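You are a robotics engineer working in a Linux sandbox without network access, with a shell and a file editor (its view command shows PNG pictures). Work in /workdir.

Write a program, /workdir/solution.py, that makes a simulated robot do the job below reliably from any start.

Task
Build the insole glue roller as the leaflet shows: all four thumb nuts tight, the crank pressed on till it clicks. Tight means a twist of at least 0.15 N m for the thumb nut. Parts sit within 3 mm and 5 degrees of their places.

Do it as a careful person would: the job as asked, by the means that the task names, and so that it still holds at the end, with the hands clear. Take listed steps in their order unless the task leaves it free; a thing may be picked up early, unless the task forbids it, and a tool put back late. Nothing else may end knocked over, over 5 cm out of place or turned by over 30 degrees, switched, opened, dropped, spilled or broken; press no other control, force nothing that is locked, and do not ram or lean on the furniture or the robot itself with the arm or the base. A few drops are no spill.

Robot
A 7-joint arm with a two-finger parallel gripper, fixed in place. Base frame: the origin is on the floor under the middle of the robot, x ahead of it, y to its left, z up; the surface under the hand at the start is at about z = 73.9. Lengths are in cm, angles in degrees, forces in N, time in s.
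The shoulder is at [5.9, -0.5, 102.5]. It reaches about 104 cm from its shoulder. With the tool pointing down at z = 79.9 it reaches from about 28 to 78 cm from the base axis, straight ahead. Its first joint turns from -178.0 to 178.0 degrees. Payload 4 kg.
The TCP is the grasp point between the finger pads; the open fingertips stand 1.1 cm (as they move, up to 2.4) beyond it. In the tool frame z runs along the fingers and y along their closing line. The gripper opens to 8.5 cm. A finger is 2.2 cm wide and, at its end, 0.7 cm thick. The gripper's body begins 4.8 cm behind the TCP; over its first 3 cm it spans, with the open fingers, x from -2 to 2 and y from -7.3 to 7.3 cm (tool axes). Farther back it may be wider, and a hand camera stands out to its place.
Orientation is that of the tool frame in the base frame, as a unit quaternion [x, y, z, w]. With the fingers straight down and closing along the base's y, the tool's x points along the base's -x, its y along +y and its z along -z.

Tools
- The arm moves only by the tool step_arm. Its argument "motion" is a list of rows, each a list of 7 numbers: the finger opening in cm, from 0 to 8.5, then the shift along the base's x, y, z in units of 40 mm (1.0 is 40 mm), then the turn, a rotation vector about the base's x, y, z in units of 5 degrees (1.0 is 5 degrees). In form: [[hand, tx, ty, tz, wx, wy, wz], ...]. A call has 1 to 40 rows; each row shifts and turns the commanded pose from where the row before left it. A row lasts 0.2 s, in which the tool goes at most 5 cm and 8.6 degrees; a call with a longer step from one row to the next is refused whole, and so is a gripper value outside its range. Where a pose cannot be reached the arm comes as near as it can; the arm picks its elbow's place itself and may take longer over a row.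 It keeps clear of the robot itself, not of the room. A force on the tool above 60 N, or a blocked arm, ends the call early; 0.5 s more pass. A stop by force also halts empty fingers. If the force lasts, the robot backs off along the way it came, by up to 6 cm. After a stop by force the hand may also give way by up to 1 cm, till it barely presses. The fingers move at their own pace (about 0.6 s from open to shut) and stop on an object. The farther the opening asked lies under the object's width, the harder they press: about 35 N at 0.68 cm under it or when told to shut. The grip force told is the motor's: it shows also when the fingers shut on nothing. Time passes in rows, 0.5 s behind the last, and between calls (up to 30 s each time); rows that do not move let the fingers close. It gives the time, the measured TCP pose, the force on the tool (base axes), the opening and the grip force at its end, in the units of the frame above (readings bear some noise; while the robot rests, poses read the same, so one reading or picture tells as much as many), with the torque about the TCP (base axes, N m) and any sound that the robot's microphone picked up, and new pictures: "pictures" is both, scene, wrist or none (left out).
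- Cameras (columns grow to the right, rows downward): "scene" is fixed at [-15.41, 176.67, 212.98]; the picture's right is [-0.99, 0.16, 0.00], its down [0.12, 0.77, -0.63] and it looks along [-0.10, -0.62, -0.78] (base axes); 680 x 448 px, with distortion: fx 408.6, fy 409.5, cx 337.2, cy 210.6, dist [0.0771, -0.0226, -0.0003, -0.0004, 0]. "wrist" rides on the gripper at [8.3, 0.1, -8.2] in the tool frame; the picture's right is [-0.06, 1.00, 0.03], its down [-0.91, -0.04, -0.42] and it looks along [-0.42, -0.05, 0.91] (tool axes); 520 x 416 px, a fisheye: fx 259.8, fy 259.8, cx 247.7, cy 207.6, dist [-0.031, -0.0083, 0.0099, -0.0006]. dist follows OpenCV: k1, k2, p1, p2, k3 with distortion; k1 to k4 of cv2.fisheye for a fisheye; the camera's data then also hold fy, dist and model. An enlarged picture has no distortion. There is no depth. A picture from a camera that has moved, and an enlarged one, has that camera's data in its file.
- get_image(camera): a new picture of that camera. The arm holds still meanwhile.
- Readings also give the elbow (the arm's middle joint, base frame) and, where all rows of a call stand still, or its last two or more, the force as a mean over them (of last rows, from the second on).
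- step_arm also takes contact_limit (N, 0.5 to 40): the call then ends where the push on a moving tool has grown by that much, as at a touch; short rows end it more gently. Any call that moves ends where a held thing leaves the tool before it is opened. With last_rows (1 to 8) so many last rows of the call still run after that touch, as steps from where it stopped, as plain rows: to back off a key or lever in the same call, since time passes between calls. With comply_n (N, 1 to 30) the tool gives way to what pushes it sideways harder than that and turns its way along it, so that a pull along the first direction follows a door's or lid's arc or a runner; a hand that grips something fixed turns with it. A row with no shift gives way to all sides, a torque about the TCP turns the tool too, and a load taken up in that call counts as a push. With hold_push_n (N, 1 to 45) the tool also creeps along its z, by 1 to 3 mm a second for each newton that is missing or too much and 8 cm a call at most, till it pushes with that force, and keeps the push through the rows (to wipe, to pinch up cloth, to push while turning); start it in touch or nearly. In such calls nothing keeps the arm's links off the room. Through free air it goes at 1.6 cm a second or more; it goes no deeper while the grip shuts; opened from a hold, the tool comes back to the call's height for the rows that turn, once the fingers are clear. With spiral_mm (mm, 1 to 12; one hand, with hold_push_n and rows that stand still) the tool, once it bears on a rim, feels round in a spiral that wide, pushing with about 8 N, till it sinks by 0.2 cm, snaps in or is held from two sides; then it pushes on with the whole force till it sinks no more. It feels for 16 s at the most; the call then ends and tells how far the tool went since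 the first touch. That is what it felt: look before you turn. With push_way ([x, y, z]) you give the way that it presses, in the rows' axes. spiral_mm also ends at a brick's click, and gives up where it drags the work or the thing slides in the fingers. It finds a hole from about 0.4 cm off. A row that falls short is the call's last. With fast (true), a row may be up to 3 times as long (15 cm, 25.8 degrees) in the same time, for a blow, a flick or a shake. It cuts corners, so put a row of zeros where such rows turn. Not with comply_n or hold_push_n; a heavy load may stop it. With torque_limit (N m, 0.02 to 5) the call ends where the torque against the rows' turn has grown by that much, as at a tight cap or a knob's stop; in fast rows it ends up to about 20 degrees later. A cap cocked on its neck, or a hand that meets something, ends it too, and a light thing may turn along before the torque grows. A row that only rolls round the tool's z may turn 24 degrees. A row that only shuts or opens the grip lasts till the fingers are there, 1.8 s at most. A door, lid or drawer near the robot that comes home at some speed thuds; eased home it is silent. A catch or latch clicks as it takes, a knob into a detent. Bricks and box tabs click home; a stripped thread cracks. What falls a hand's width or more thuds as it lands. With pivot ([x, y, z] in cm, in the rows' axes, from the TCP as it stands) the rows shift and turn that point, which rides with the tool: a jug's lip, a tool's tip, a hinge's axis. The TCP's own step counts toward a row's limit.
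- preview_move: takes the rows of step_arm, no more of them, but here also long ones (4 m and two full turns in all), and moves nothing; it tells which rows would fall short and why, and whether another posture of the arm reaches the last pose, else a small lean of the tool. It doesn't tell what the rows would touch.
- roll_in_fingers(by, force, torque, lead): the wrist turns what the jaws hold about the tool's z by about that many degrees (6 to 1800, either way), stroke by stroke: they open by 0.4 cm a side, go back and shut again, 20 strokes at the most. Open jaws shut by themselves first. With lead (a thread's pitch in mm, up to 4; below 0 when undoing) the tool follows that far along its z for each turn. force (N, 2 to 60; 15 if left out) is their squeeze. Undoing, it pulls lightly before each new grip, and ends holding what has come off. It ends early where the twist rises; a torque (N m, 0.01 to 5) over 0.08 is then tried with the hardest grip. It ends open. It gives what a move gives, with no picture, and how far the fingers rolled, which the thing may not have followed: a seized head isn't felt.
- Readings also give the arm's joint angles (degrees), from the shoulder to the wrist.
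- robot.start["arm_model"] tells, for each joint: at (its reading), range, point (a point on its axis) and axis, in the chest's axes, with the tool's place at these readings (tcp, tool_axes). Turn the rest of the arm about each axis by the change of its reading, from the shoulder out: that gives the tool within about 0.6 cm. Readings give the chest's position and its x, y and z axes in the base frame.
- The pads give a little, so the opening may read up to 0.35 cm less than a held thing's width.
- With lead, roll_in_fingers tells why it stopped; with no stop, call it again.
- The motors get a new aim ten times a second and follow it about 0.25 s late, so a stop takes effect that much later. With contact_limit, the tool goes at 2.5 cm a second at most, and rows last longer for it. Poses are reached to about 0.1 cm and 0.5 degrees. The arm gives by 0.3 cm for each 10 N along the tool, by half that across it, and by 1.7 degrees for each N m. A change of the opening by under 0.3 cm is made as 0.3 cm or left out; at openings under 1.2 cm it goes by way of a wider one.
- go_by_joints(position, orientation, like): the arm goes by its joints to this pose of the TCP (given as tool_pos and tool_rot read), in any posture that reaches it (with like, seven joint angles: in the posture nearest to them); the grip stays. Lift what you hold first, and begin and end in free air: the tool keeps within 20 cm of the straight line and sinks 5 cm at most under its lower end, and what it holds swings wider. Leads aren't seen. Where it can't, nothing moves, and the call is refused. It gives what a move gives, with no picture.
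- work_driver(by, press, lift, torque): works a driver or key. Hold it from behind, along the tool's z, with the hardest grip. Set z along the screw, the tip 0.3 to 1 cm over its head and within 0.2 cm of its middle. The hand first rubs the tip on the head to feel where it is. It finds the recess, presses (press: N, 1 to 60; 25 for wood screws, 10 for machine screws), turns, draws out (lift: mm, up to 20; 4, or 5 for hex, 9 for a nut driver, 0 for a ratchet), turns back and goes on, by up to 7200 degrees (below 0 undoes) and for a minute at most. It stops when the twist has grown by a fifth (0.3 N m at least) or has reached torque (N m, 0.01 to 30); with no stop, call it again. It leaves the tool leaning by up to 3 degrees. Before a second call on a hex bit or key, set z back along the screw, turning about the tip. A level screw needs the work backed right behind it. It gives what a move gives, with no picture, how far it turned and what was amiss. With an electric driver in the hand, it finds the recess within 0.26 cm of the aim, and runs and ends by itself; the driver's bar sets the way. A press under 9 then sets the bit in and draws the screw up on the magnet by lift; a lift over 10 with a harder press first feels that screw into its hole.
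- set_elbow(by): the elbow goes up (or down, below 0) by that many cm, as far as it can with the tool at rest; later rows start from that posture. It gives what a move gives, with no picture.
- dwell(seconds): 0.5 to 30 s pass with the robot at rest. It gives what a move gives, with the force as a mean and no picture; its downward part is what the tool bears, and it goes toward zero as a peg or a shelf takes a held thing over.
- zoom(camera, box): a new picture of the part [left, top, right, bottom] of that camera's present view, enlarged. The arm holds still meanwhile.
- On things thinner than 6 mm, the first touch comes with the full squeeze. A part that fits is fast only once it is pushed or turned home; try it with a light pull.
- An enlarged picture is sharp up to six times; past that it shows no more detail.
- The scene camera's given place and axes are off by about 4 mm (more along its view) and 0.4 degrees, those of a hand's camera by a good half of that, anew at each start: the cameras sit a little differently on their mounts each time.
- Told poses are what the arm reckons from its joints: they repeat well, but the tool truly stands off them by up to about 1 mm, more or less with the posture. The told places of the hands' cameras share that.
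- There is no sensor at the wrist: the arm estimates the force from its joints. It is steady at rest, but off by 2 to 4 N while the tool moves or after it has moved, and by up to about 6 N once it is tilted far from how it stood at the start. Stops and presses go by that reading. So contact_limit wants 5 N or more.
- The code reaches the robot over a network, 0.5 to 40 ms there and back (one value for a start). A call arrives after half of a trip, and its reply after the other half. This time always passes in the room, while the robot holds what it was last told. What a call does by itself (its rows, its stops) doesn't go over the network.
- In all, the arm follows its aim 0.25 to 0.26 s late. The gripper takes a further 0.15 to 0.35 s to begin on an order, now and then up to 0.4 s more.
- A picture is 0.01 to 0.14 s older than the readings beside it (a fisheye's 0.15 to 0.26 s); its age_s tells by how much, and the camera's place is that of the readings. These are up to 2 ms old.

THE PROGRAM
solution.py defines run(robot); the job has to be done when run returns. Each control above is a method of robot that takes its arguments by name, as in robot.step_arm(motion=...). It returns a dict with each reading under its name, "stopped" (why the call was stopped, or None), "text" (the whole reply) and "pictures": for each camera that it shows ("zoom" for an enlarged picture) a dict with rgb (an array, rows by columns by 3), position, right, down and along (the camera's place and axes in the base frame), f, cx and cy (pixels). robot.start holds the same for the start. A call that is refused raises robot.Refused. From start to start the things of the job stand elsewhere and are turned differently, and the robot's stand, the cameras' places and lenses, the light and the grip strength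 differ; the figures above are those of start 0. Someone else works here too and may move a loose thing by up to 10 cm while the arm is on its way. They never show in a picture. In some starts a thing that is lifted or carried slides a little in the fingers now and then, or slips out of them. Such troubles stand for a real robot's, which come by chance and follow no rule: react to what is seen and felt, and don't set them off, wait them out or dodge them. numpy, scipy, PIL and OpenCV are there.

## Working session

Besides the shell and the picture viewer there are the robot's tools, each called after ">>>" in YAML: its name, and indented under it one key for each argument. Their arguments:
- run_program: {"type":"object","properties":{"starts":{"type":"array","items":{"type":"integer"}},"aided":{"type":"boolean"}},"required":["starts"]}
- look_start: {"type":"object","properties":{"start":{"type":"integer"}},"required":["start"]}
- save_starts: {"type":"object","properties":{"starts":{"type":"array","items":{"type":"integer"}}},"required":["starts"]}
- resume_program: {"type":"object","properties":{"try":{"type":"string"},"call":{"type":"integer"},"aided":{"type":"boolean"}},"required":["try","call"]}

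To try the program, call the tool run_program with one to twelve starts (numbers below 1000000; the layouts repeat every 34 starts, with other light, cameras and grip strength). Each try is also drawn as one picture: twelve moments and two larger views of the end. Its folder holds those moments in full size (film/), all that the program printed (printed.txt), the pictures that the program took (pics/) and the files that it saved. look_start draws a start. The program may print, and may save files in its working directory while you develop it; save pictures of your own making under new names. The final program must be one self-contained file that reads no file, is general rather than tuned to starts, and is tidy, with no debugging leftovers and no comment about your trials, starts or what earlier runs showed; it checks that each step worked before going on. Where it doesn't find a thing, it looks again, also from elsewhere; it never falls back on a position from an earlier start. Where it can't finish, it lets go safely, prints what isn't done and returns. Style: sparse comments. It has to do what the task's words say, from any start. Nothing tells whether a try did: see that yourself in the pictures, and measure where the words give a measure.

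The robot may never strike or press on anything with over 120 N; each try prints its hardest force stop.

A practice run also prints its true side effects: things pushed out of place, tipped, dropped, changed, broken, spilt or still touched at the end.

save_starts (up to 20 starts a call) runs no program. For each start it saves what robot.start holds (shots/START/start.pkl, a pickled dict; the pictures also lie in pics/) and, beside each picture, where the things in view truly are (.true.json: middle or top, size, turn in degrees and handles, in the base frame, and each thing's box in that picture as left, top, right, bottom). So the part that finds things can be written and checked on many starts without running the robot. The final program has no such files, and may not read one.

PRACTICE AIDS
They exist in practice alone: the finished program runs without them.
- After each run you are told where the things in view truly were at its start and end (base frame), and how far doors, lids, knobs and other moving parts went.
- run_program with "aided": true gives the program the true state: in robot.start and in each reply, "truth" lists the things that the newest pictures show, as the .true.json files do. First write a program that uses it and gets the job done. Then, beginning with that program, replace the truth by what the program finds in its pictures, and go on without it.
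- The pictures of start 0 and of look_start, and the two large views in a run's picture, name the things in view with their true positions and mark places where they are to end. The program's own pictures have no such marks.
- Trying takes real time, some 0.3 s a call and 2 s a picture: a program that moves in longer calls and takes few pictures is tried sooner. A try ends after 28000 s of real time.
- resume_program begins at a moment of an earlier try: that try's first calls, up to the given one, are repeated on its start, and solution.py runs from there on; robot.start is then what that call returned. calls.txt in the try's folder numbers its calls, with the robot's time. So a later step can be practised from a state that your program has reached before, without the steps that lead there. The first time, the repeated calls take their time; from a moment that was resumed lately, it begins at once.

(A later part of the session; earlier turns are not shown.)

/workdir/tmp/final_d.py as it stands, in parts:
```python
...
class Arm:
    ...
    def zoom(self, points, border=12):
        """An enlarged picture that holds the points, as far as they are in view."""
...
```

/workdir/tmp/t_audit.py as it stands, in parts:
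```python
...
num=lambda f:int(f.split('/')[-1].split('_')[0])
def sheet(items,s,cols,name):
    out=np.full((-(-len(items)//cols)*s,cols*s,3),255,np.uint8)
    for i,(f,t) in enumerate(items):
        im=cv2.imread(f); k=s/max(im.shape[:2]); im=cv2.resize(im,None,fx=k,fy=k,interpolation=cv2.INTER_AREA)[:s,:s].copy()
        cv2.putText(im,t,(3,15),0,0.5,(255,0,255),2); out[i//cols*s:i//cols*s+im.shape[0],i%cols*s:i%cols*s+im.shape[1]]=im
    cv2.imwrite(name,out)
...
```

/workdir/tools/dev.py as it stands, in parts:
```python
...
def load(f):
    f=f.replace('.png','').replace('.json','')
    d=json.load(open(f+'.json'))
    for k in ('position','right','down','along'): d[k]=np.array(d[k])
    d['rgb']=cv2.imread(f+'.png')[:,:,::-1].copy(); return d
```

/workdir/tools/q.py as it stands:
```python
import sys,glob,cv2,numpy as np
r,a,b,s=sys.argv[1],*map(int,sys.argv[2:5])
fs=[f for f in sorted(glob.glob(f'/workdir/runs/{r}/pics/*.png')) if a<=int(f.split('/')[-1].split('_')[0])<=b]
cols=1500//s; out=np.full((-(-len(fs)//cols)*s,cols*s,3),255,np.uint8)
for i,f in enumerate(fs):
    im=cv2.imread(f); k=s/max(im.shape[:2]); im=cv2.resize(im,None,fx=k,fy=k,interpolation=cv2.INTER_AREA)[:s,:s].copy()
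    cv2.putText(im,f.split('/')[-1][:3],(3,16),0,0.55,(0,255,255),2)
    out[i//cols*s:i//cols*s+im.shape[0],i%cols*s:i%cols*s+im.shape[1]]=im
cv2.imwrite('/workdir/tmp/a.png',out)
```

View /workdir/tmp/a.png

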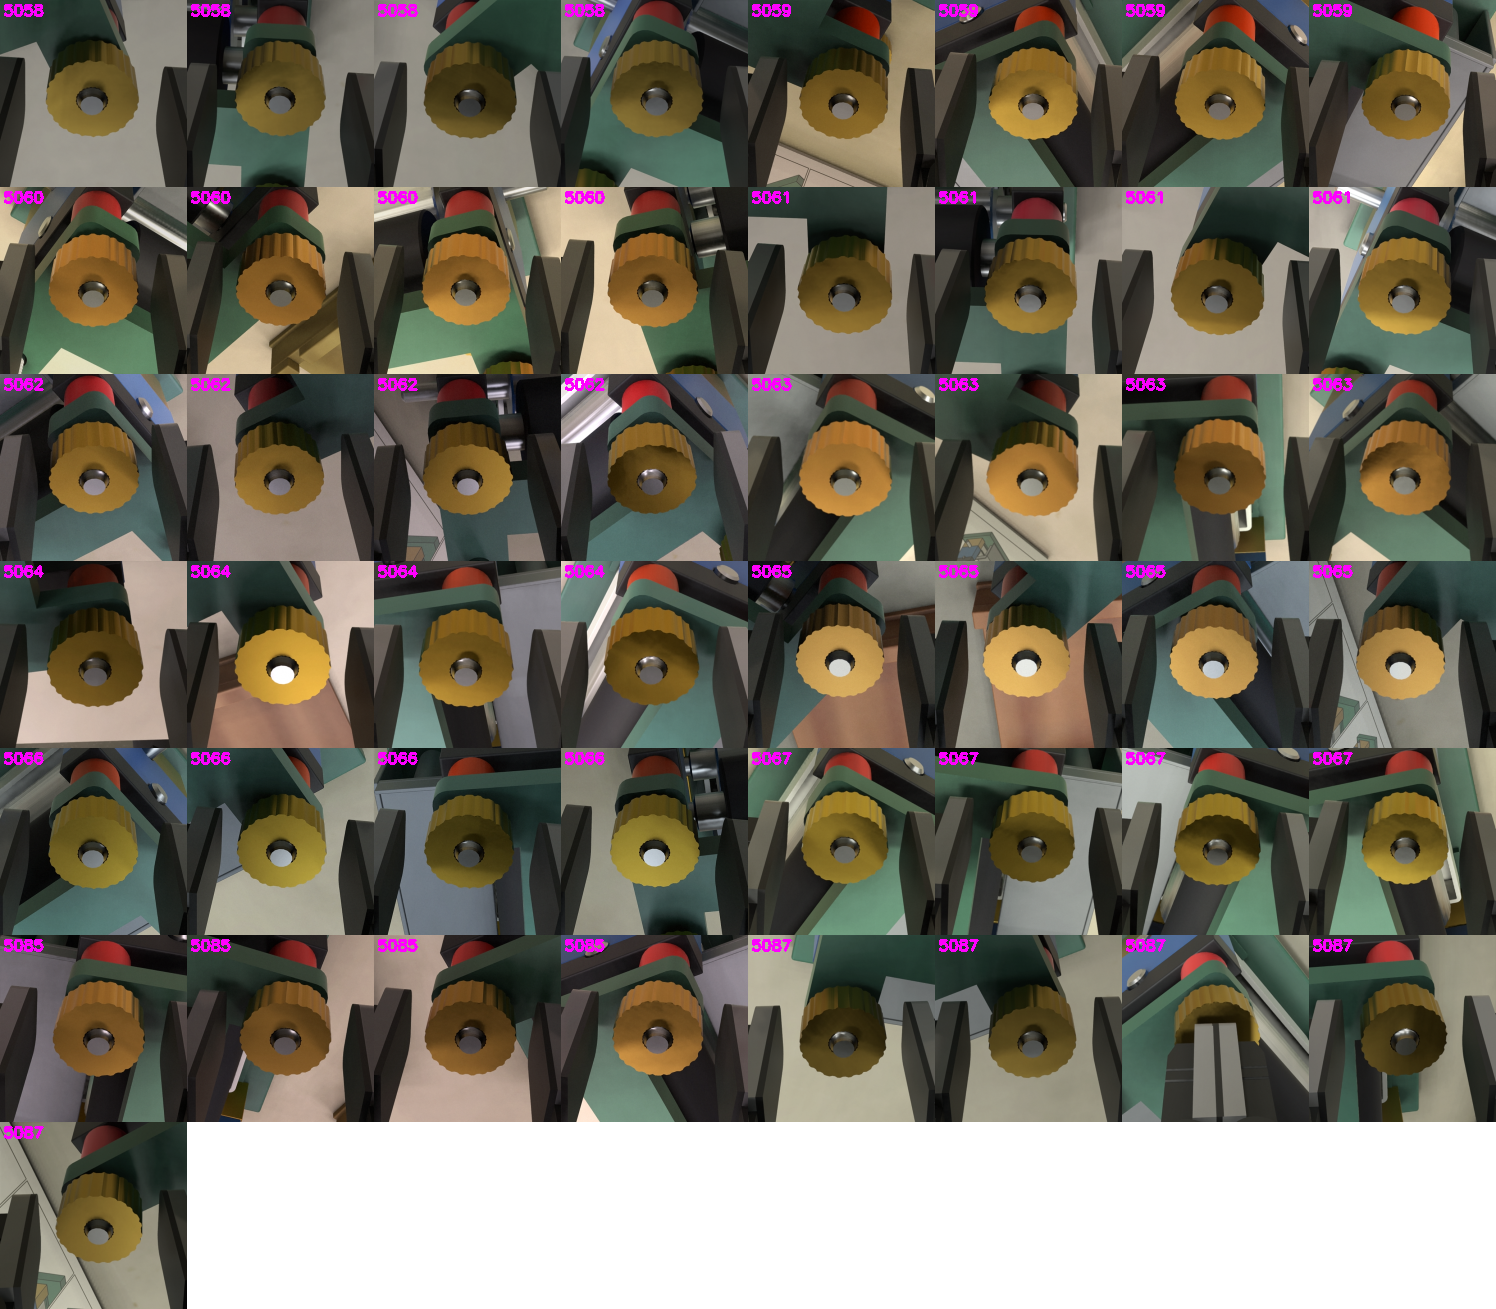

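View /workdir/tmp/b.png

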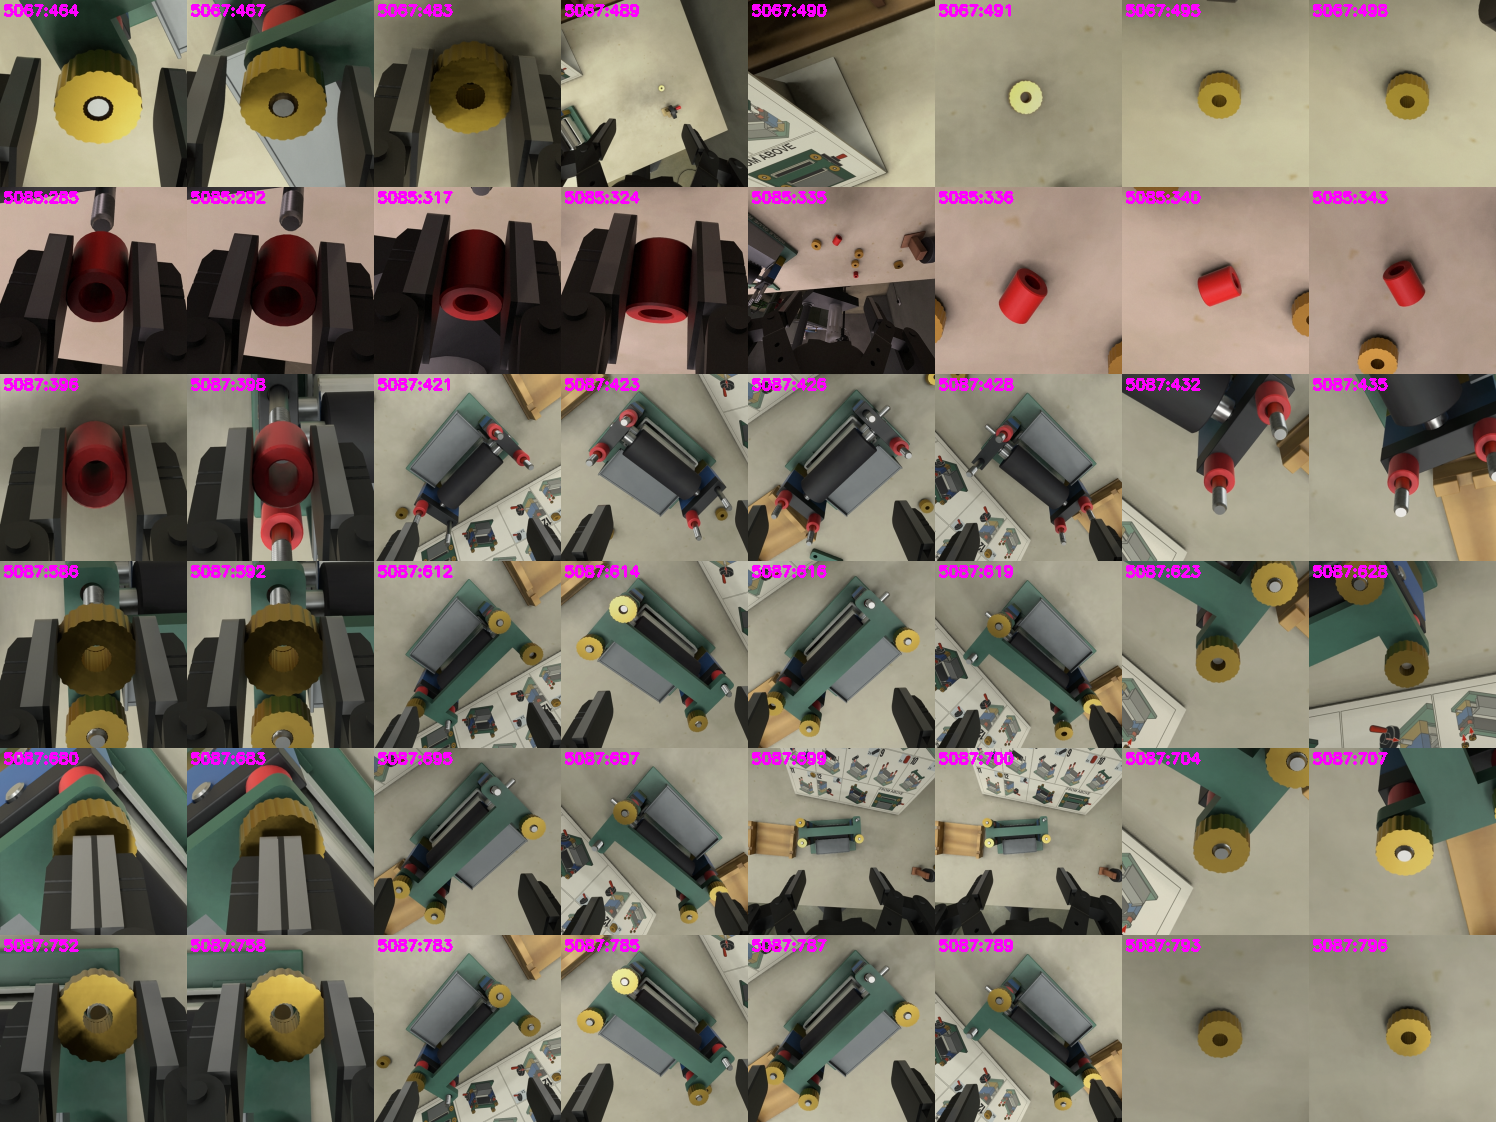

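```bash
cd /workdir; python - <<'E'
exec(open('/workdir/tmp/t_audit.py').read().split('nuts,ev=')[0])
items=[]
for s in (5059,5062,5064,5066):
    d=f'/workdir/runs/038_start{s}'
    fs=sorted(glob.glob(d+'/pics/*zoom.png'),key=num); h=[json.load(open(f[:-3]+'json'))['position'][2] for f in fs]
    print(s,''.join('H' if z>112 else '.' for z in h))
    if s in (5062,5066): items+=[(f,f'{s}:{num(f)}') for f in [fs[int(k)] for k in np.linspace(0,len(fs)-1,50)]]
sheet(items,150,10,'/workdir/tmp/a.png')
E
cmp solution.py tmp/final_d.py && echo unchanged
```

```text
5059 HHH....HHHHHHHHHHHHHHHHHHHH.......................H....HHH..............................................HH..........................................................................
5062 HHH....HHHHHHHHHHHHHHHHHHHHH........................H....HH...............HH....................HH...............................................HHHH.......................................................................
5064 HHH....HHHHHHHHHHHHHHHHHHHH..HH...................................................................................................................................
5066 HHH....HHHHHHHHHHHHHHH.........................H...................HH...............................................................................H....HH....................H....HH...................H....HH......................
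unchanged
```

View /workdir/tmp/a.png

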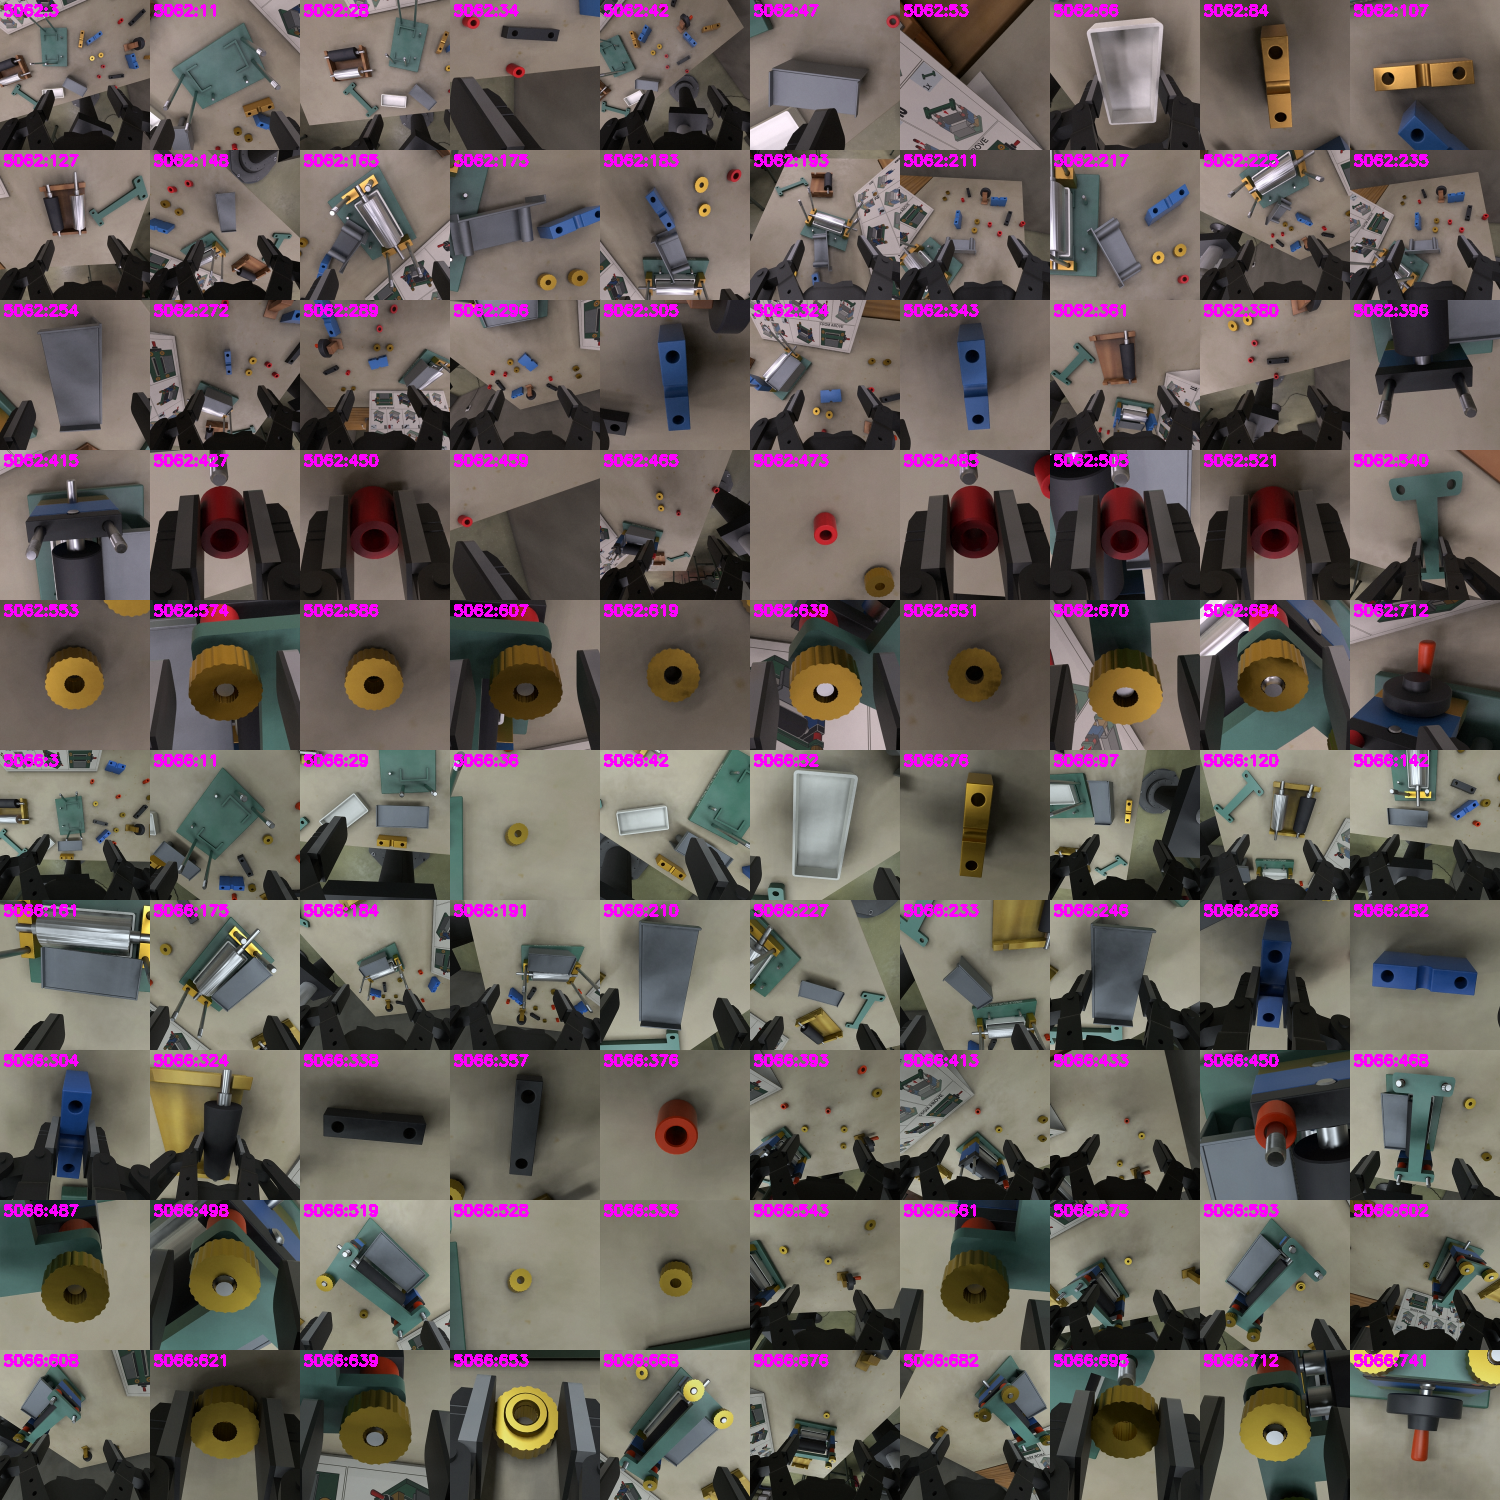

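```bash
cd /workdir; python - <<'E'
exec(open('/workdir/tmp/t_audit.py').read().split('nuts,ev=')[0])
for d in sorted(glob.glob('/workdir/runs/038_*')):
    fs=sorted(glob.glob(d+'/pics/*zoom.png'),key=num); h=[json.load(open(f[:-3]+'json'))['position'][2]>112 for f in fs]
    print(d[-4:],'late high looks at',[num(fs[k]) for k in range(36,len(h)) if h[k] and not h[k-1]])
    if d.endswith('5059'): sheet([(f,str(num(f))) for f in fs[45:63]+fs[99:111]],250,6,'/workdir/tmp/a.png')
E
```

```text
5058 late high looks at []
5059 late high looks at [161, 173, 341]
5060 late high looks at [241, 253]
5061 late high looks at []
5062 late high looks at [163, 174, 216, 286, 457]
5063 late high looks at []
5064 late high looks at []
5065 late high looks at []
5066 late high looks at [166, 222, 517, 527, 588, 599, 660, 670]
5067 late high looks at [489]
5085 late high looks at []
5087 late high looks at [419, 431, 610, 622, 689, 699, 780]
```

View /workdir/tmp/a.png

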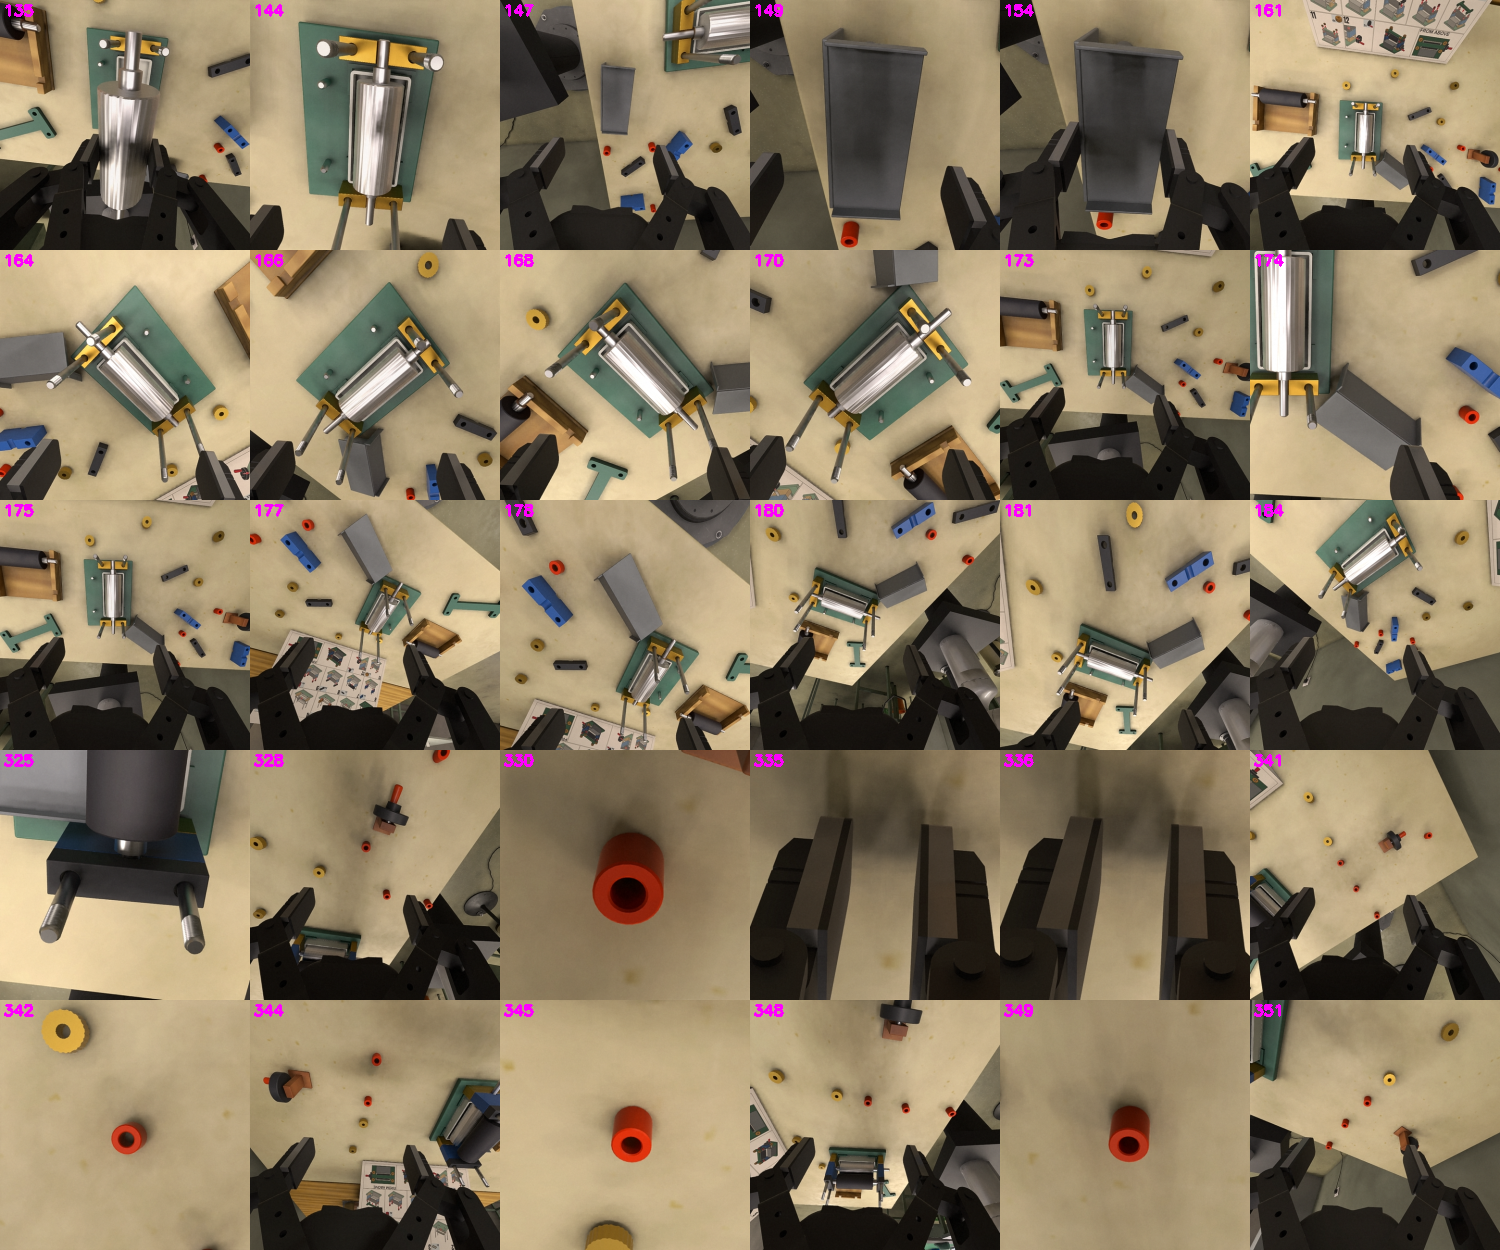

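```bash
cd /workdir && cmp solution.py tmp/final_d.py && echo same && python -m py_compile solution.py && wc -l solution.py && grep -nE "open\(|truth|pickle|imwrite|np\.load|np\.save" solution.py; python tools/q.py 038_start5060 225 270 250; ls -d */038_start5060* 2>/dev/null; cat $(ls -d */038_start5060* | head -1)/printed.txt | tail -20
```

```text
same
2098 solution.py
runs/038_start5060
The glue roller is built: all four thumb nuts are tight and the crank has clicked on.
```

View /workdir/tmp/a.png

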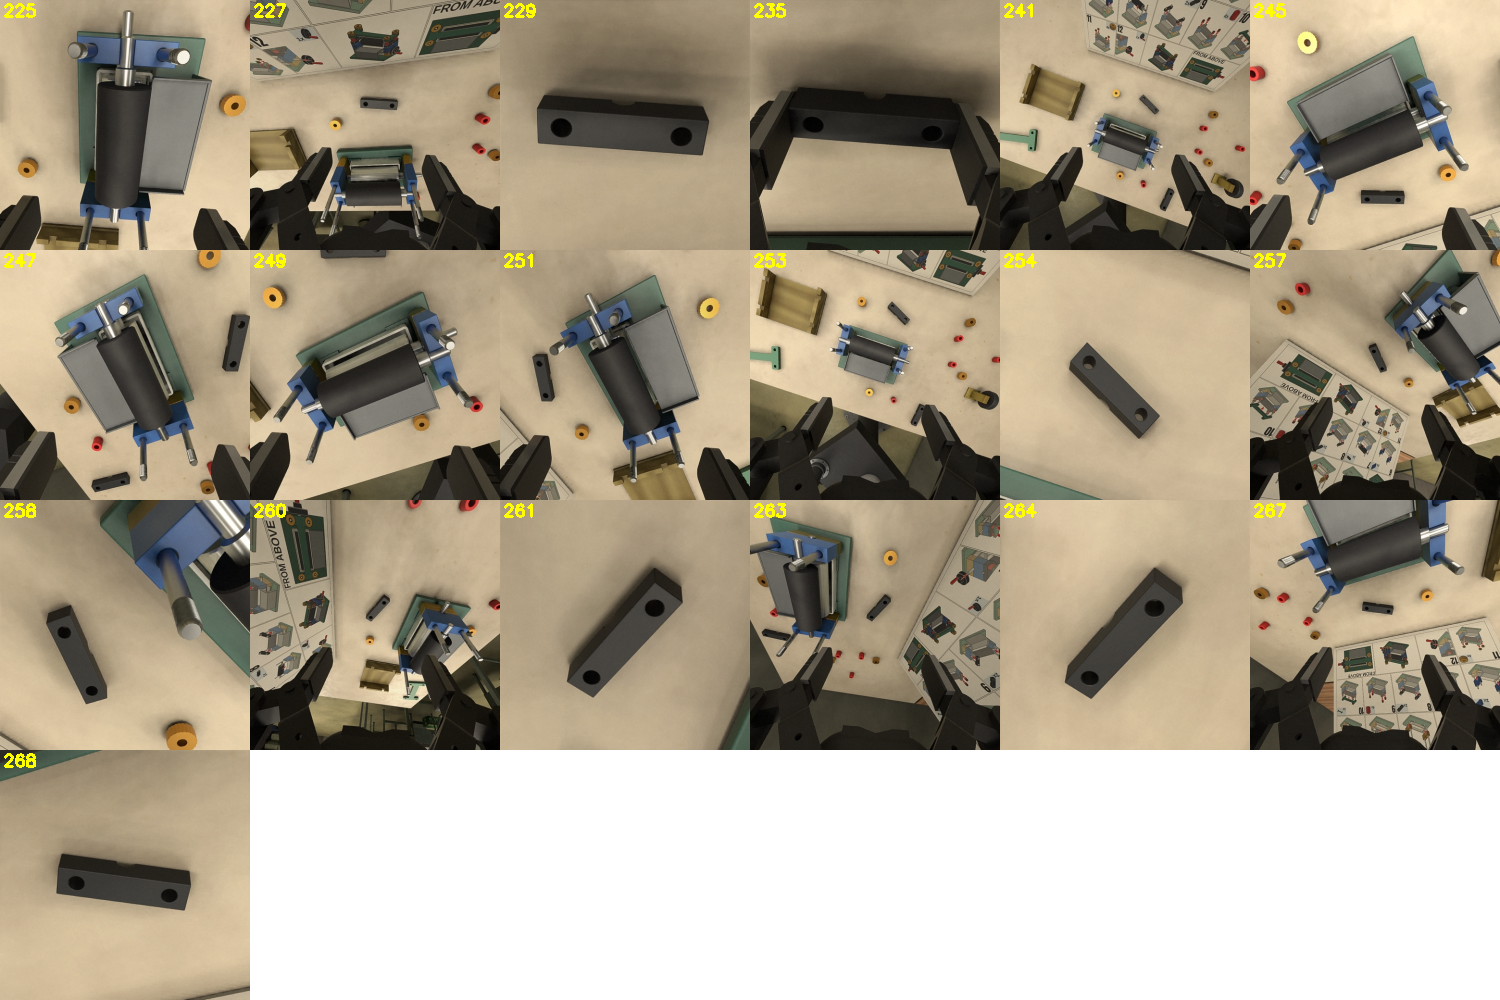

